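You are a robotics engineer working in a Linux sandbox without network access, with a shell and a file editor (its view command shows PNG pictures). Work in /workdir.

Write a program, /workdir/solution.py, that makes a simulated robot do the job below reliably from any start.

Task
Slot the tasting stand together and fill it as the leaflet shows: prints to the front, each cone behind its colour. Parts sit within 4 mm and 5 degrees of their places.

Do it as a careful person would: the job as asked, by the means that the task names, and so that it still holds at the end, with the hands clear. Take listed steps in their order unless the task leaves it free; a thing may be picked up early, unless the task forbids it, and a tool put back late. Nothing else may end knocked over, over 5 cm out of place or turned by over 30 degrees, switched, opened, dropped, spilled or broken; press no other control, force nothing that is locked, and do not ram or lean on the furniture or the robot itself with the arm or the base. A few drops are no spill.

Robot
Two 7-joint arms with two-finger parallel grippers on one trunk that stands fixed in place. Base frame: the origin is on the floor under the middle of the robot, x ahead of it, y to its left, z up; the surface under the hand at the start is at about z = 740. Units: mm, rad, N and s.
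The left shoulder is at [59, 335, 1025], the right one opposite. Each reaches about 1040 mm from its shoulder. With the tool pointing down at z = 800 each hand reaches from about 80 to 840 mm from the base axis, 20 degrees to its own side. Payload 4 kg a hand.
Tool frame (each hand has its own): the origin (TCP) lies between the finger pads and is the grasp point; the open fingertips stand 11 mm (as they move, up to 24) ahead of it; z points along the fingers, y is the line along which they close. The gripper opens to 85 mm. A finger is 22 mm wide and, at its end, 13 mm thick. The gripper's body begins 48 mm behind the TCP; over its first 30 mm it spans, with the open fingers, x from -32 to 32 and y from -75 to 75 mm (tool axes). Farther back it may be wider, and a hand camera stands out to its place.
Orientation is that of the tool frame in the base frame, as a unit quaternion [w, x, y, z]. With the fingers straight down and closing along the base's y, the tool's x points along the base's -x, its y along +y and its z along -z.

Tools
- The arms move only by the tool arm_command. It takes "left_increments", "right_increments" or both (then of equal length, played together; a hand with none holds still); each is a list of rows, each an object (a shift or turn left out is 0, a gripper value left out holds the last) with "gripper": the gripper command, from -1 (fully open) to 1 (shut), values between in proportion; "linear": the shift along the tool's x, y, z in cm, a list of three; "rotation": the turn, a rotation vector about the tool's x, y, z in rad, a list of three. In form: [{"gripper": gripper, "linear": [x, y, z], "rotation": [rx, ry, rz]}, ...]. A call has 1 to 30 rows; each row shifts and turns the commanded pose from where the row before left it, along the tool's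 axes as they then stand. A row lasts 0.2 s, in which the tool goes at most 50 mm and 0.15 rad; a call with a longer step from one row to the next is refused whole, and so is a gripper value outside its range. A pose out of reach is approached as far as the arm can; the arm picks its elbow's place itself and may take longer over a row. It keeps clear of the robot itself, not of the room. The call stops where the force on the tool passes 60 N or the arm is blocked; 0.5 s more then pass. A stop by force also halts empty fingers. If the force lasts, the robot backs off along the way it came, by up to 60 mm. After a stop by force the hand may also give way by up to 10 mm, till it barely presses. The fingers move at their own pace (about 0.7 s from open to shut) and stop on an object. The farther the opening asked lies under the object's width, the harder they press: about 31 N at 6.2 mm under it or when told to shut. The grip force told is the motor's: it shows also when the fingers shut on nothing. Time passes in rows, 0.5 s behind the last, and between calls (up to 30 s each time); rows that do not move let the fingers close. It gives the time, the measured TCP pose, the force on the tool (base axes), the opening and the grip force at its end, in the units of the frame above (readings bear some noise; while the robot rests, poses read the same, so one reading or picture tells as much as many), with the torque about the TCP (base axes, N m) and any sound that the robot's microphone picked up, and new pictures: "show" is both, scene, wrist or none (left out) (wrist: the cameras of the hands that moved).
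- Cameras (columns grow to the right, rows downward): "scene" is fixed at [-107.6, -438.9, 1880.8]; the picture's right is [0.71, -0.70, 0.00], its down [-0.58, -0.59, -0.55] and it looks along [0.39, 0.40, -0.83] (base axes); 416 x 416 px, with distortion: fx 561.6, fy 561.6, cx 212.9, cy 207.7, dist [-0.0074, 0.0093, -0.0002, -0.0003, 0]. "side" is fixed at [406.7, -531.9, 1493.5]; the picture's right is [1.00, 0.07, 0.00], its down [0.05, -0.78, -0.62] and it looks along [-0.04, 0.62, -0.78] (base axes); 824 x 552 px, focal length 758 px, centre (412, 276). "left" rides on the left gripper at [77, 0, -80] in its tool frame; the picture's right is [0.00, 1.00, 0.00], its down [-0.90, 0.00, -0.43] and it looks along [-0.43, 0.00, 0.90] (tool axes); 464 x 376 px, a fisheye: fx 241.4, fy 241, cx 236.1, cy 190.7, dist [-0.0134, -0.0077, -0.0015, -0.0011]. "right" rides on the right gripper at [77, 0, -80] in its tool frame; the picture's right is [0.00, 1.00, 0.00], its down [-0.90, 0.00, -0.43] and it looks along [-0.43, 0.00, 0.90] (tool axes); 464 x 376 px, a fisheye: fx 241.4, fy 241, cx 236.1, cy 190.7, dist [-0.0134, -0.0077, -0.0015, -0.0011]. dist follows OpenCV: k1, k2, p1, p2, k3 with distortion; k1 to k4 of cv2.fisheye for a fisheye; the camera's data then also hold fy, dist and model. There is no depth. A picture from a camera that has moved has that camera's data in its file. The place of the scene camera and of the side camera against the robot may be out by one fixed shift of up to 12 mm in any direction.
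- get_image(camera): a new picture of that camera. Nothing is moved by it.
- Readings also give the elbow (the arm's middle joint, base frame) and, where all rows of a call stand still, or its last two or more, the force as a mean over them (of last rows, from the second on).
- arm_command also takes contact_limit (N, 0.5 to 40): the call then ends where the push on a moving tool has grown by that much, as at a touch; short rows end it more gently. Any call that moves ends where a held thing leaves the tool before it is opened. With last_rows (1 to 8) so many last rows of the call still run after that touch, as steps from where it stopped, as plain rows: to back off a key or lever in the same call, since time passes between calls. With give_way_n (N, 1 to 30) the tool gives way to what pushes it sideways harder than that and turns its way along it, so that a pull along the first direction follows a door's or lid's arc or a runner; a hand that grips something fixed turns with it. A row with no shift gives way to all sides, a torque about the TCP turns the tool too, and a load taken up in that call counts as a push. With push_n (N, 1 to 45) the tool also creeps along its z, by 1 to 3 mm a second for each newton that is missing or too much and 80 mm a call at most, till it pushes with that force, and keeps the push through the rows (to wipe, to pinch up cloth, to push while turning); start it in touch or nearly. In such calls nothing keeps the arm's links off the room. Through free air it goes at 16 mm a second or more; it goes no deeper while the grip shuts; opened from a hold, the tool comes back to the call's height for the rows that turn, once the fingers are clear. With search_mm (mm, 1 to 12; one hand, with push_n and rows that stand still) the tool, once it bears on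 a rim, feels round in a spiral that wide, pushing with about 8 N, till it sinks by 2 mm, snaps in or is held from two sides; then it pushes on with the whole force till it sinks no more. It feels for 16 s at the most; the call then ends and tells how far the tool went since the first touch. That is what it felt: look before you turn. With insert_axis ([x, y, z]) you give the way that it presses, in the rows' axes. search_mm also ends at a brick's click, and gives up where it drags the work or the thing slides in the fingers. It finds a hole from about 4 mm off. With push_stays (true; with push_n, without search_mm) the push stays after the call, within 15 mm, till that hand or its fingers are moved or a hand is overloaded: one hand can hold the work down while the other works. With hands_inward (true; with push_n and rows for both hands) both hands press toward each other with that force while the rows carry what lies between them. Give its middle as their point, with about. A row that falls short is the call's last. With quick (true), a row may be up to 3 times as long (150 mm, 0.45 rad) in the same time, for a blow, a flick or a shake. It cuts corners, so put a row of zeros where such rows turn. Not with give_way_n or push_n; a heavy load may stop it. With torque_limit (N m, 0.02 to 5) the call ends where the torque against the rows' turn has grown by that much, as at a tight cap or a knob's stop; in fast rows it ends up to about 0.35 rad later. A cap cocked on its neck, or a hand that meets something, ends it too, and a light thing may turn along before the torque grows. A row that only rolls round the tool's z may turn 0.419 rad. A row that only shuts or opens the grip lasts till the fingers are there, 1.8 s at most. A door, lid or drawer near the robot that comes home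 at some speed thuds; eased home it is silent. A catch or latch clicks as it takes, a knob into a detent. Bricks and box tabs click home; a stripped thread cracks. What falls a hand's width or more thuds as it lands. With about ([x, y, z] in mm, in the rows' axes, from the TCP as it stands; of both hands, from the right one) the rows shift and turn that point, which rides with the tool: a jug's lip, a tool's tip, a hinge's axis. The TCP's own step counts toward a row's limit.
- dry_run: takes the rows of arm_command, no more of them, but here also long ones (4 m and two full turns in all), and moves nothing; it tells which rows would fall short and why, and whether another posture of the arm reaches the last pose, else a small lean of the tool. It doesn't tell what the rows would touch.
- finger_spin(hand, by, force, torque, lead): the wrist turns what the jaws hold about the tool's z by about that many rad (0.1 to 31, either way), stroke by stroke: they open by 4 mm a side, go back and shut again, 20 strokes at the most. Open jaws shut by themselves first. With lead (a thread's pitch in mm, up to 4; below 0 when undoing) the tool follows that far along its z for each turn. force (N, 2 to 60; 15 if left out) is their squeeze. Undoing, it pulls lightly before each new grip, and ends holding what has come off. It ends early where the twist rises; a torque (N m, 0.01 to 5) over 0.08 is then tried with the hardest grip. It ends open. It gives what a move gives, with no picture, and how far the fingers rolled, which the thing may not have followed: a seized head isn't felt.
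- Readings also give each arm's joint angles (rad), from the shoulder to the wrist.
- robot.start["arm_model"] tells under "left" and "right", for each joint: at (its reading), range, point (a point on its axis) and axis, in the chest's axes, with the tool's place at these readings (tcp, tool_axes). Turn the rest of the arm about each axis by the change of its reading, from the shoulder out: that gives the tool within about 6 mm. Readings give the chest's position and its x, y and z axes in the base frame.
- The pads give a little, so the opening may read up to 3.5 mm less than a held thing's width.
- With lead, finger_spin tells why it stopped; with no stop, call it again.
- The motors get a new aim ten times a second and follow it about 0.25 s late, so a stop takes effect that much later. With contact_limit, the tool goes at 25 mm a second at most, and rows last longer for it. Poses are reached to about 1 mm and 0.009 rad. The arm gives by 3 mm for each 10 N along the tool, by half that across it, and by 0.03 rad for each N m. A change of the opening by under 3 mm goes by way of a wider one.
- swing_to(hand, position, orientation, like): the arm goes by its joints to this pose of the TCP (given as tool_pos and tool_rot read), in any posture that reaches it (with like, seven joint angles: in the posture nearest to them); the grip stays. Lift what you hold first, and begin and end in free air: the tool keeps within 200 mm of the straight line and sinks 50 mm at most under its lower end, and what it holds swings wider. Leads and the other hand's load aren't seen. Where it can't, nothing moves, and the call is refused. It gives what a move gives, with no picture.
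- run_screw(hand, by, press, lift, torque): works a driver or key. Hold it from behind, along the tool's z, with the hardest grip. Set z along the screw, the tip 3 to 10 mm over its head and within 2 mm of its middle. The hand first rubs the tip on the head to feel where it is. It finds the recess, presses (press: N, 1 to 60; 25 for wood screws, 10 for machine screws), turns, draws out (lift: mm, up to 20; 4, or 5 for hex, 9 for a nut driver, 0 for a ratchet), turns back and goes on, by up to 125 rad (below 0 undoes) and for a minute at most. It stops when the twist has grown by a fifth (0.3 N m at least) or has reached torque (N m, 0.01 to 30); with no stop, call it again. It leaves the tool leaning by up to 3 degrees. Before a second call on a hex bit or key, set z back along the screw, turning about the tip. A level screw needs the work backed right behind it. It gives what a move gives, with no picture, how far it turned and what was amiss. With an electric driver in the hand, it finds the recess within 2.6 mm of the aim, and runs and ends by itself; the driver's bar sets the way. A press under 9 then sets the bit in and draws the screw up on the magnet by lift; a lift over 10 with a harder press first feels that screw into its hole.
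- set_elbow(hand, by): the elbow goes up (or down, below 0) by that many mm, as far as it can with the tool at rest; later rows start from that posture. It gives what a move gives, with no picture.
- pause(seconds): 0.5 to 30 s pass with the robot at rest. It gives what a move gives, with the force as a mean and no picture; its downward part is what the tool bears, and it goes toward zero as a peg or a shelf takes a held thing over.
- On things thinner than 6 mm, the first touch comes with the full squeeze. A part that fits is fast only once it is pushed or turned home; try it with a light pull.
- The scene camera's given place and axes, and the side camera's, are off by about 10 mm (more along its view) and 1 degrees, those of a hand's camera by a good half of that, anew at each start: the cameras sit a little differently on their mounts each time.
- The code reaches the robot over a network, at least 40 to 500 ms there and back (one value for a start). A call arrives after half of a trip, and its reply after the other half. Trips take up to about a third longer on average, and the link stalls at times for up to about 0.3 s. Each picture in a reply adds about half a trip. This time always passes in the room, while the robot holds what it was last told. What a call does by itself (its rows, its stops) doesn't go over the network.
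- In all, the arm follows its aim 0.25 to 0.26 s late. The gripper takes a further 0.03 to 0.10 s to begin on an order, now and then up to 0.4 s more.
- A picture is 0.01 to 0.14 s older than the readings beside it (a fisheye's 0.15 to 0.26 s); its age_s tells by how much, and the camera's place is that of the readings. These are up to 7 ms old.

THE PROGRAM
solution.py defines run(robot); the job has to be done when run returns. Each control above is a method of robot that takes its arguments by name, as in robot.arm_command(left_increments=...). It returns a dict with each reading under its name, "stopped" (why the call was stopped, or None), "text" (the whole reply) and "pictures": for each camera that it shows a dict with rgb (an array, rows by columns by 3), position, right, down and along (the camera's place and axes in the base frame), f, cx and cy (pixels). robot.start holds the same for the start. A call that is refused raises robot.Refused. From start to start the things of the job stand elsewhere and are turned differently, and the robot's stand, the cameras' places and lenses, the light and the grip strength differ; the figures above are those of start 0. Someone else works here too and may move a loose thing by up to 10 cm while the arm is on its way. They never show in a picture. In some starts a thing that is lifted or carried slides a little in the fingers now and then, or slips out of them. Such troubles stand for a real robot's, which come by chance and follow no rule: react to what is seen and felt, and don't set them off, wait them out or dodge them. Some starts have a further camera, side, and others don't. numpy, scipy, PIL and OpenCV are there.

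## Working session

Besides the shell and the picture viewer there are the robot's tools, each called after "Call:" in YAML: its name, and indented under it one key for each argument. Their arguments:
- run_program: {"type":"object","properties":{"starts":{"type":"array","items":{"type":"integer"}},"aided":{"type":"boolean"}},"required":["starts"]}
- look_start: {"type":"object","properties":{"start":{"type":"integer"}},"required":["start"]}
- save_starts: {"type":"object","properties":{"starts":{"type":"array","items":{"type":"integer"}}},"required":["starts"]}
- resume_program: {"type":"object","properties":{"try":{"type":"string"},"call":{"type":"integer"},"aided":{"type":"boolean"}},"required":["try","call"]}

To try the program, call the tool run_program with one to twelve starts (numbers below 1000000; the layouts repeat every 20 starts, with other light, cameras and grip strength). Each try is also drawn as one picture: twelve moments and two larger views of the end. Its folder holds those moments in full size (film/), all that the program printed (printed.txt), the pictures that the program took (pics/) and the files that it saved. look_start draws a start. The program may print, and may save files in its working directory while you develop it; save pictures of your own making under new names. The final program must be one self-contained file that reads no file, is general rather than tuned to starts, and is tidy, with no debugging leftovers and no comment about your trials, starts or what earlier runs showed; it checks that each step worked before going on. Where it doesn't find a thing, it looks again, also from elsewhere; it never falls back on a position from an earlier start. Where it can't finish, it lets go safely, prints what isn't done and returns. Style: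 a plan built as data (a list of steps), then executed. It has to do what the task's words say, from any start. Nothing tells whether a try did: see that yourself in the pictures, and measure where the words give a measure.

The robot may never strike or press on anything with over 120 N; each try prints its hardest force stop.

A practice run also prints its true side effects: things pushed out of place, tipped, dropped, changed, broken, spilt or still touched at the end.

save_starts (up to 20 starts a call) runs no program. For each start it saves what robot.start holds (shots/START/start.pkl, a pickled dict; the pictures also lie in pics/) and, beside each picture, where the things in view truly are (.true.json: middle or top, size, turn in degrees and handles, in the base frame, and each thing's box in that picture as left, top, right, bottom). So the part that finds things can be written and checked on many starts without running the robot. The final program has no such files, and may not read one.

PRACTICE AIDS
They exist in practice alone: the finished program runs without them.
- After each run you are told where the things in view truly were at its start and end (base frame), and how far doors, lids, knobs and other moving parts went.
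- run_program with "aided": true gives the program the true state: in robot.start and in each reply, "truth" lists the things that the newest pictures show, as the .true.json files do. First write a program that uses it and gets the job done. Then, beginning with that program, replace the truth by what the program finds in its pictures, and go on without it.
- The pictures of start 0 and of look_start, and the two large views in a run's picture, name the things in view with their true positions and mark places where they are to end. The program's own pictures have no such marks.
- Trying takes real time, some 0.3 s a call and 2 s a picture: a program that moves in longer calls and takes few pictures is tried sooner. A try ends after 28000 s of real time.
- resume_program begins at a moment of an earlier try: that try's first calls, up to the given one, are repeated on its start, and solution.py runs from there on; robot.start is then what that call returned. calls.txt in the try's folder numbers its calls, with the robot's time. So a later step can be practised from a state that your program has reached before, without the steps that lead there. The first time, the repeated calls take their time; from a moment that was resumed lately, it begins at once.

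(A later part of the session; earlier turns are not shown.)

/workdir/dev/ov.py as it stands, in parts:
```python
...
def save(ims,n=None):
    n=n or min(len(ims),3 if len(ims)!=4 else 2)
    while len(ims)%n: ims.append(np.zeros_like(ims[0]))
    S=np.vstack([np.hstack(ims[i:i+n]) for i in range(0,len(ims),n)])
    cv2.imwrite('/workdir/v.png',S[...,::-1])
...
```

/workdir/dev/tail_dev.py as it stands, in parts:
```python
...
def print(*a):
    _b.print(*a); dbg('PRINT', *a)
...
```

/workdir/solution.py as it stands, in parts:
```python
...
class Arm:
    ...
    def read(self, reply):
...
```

View /tmp/ends048.png

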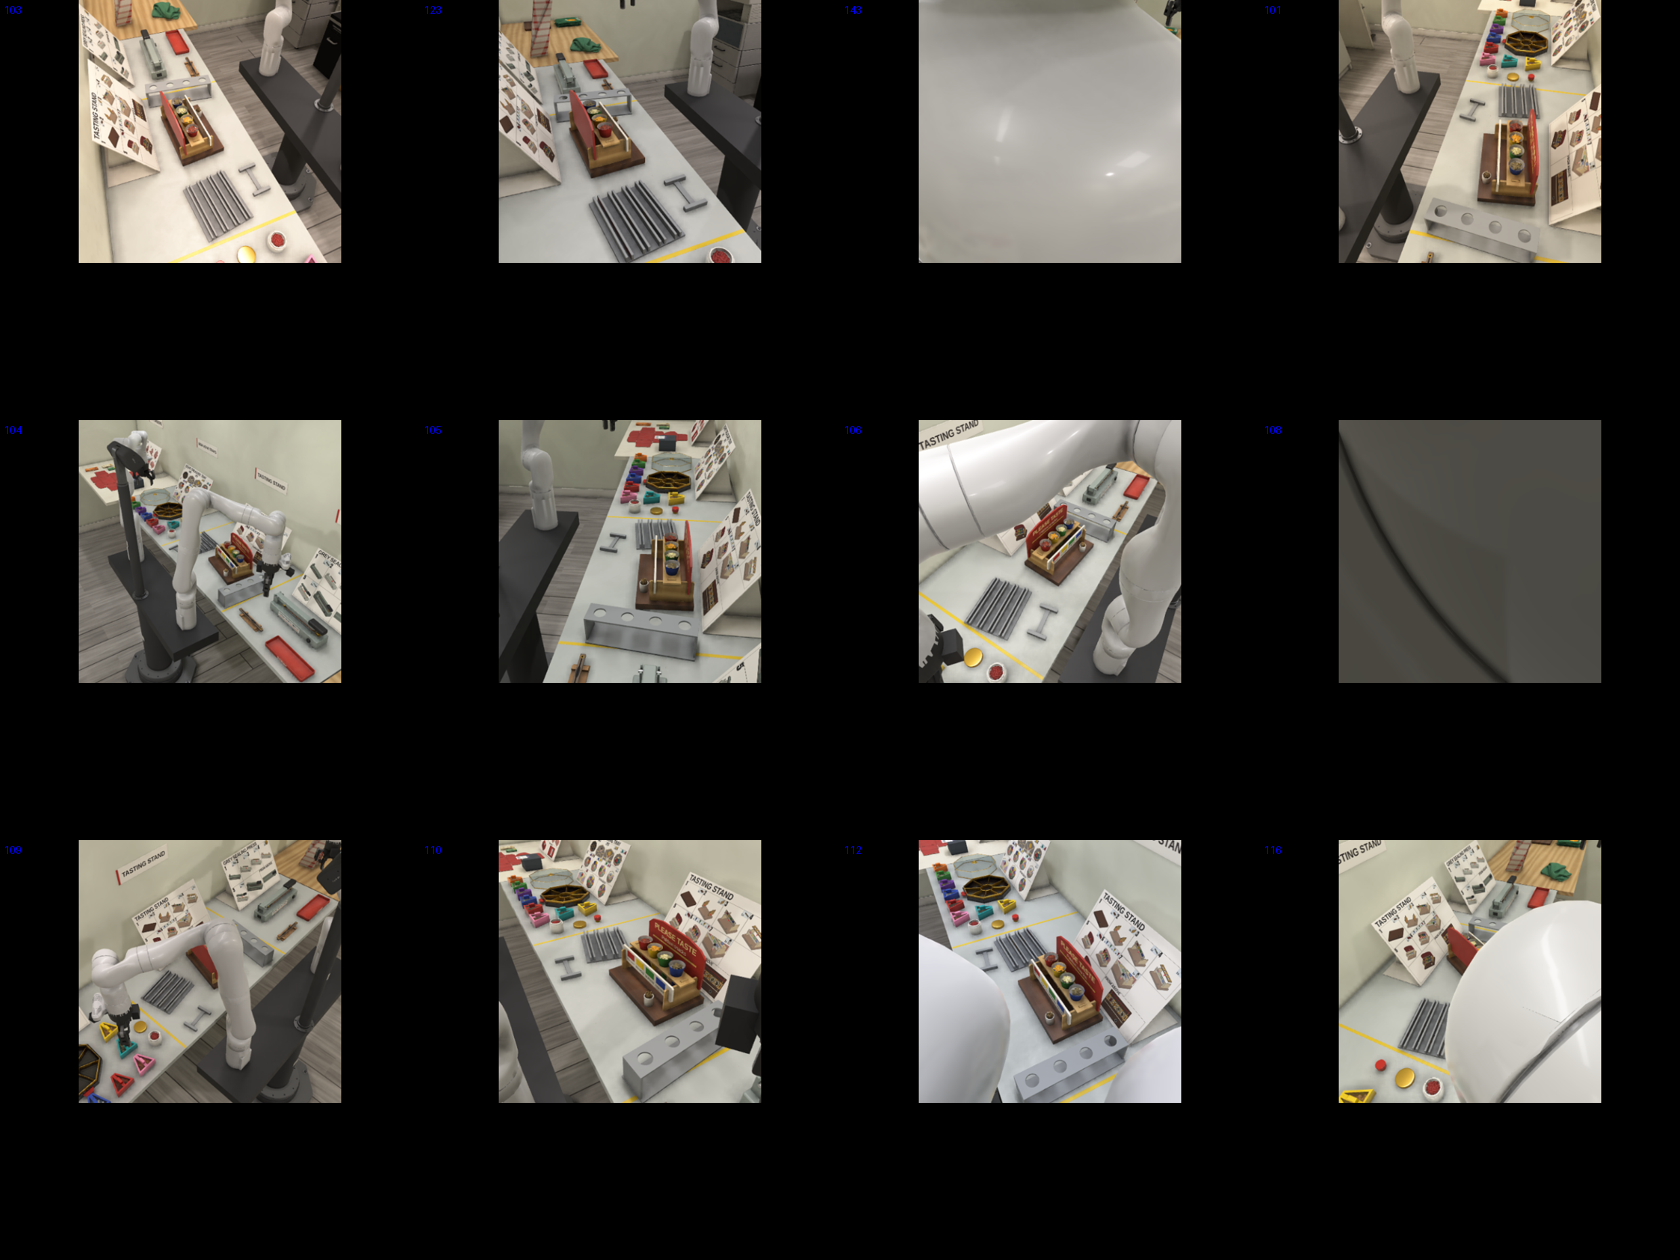

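```bash
cd /workdir/runs; python3 - <<'EOF'
from PIL import Image, ImageDraw
A=['116/'+x for x in '241_right 253_right 254_left 257_right 258_left 275_right 290_right 298_right 299_left 316_right 317_left 436_right'.split()]+['106/'+x for x in '084_left 087_left 100_left 113_left'.split()]
W,H=464,376
im=Image.new('RGB',(W*4,H*4))
for i,a in enumerate(A):
    s,n=a.split('/'); p=Image.open(f'048_start{s}/pics/{n}.png').convert('RGB'); ImageDraw.Draw(p).text((4,4),a,fill='yellow'); im.paste(p,(W*(i%4),H*(i//4)))
im.save('/tmp/retry.png')
EOF
```

```text
(no output)
```

View /tmp/retry.png

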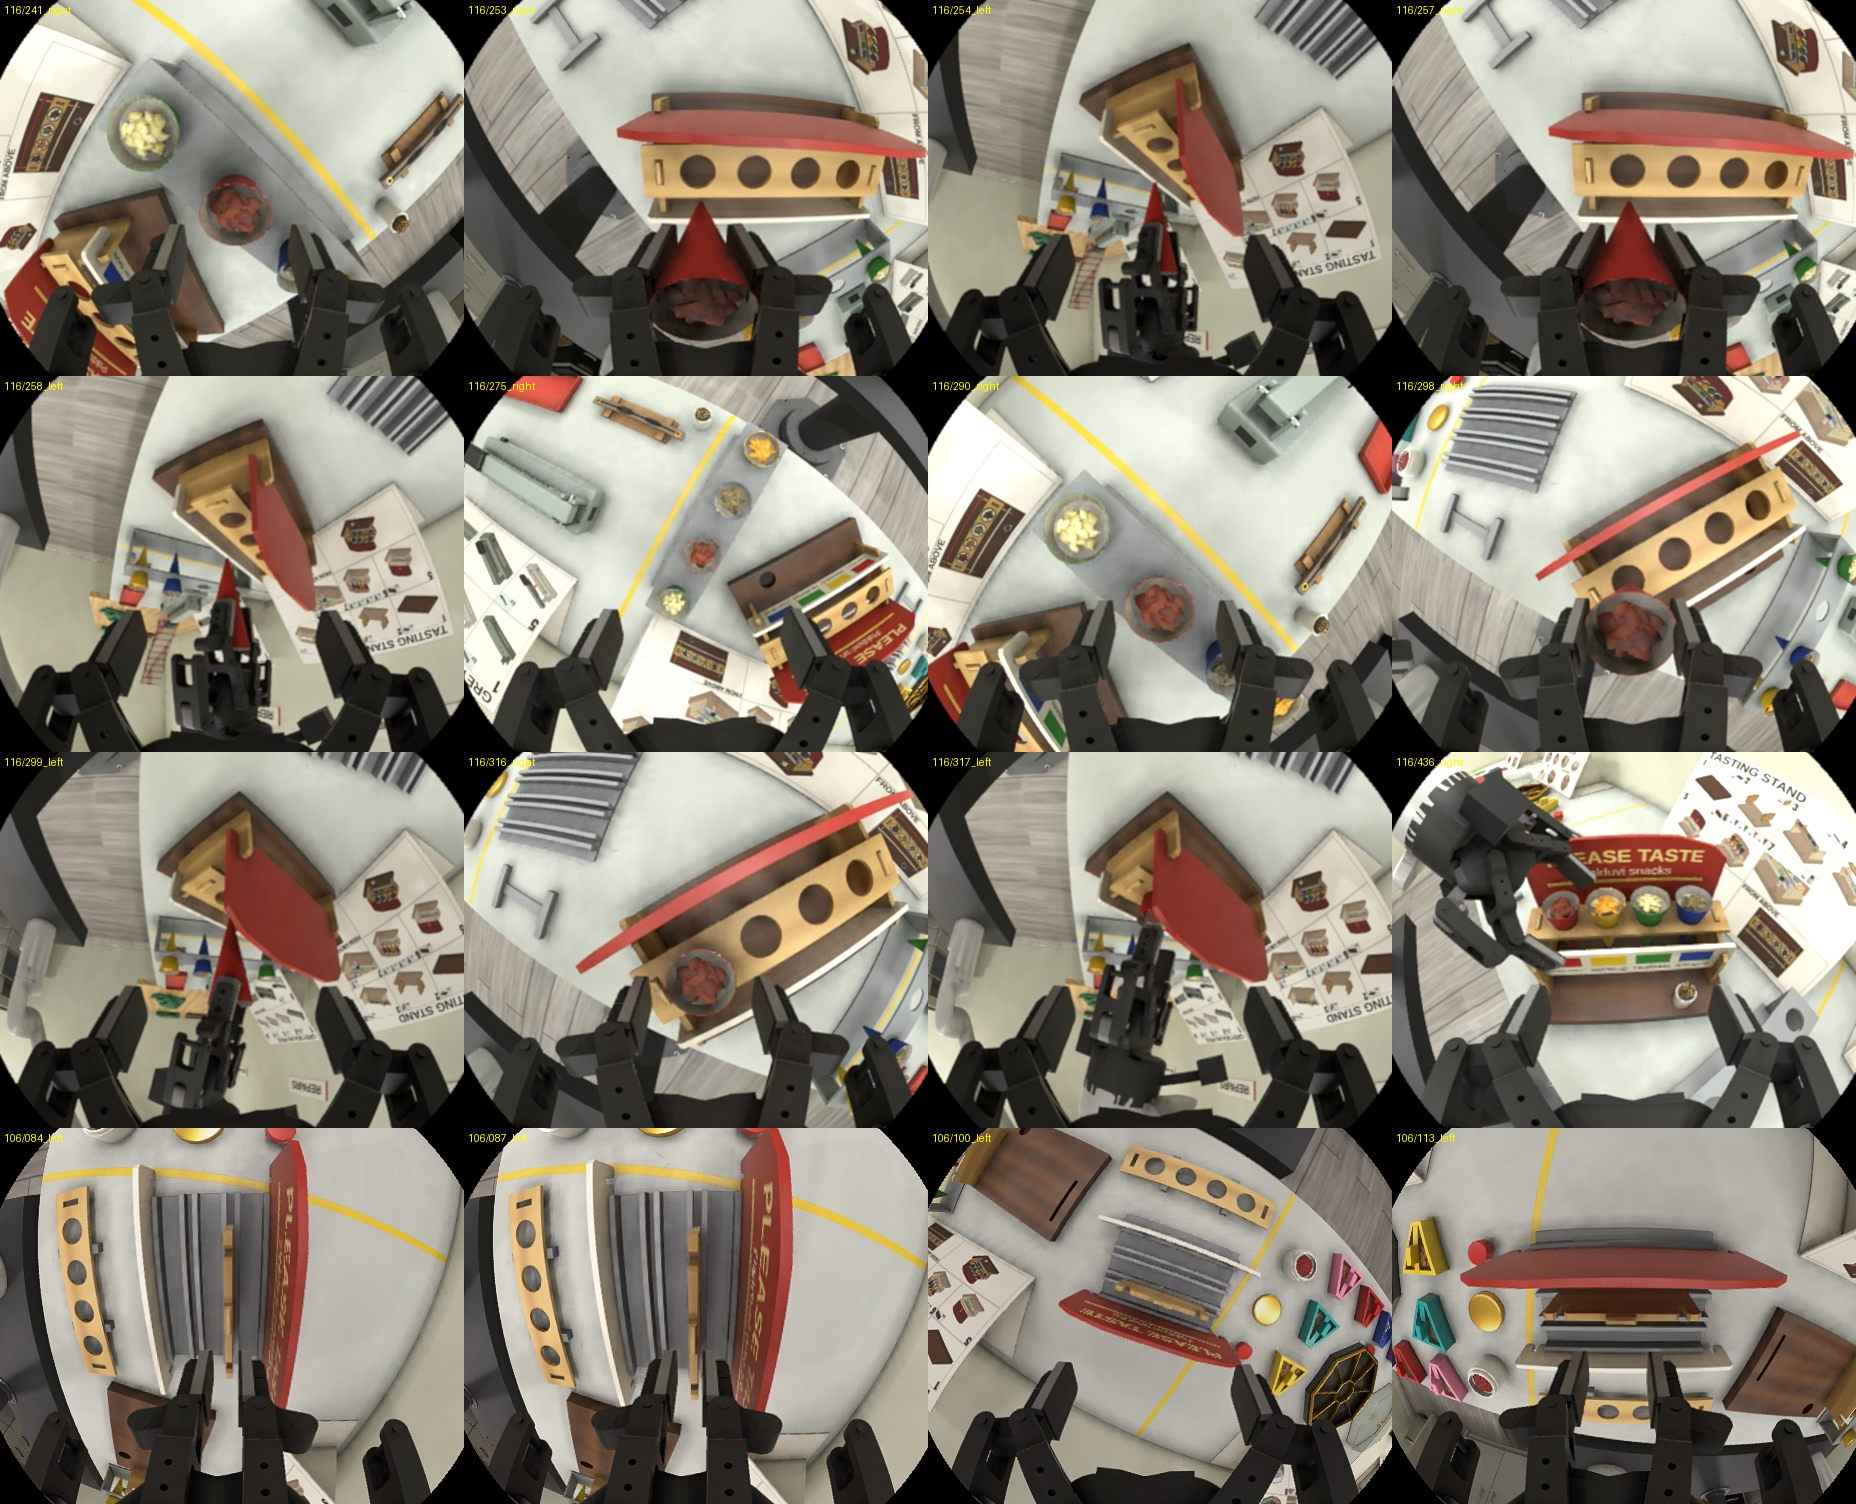

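```bash
cd /workdir; cmp solution.py runs/048_start110/solution.py && echo "identical to the file that was run"; grep -n -i -E "dbg|debug|todo|open\(|pickle|truth|layout|start [0-9]|earlier run" solution.py; grep -n "print(" solution.py; python3 -c "import ast;ast.parse(open('solution.py').read());print('parses')"
```

```text
identical to the file that was run
210:            self.add_print(pit[::-1], paint)
243:    def add_print(self, loop, paint):
332:        rail.add_print(rectangle(x - 21.2, x + 21.2, 21, 44), colour)
2319:                print("Trying the %s again: %s." % (step.part, troubles[-1]))
2366:        print("Stopped: %s." % trouble)
2369:    print("Not in place: %s." % ", ".join(left) if left else "The stand is built and filled.")
parses
```

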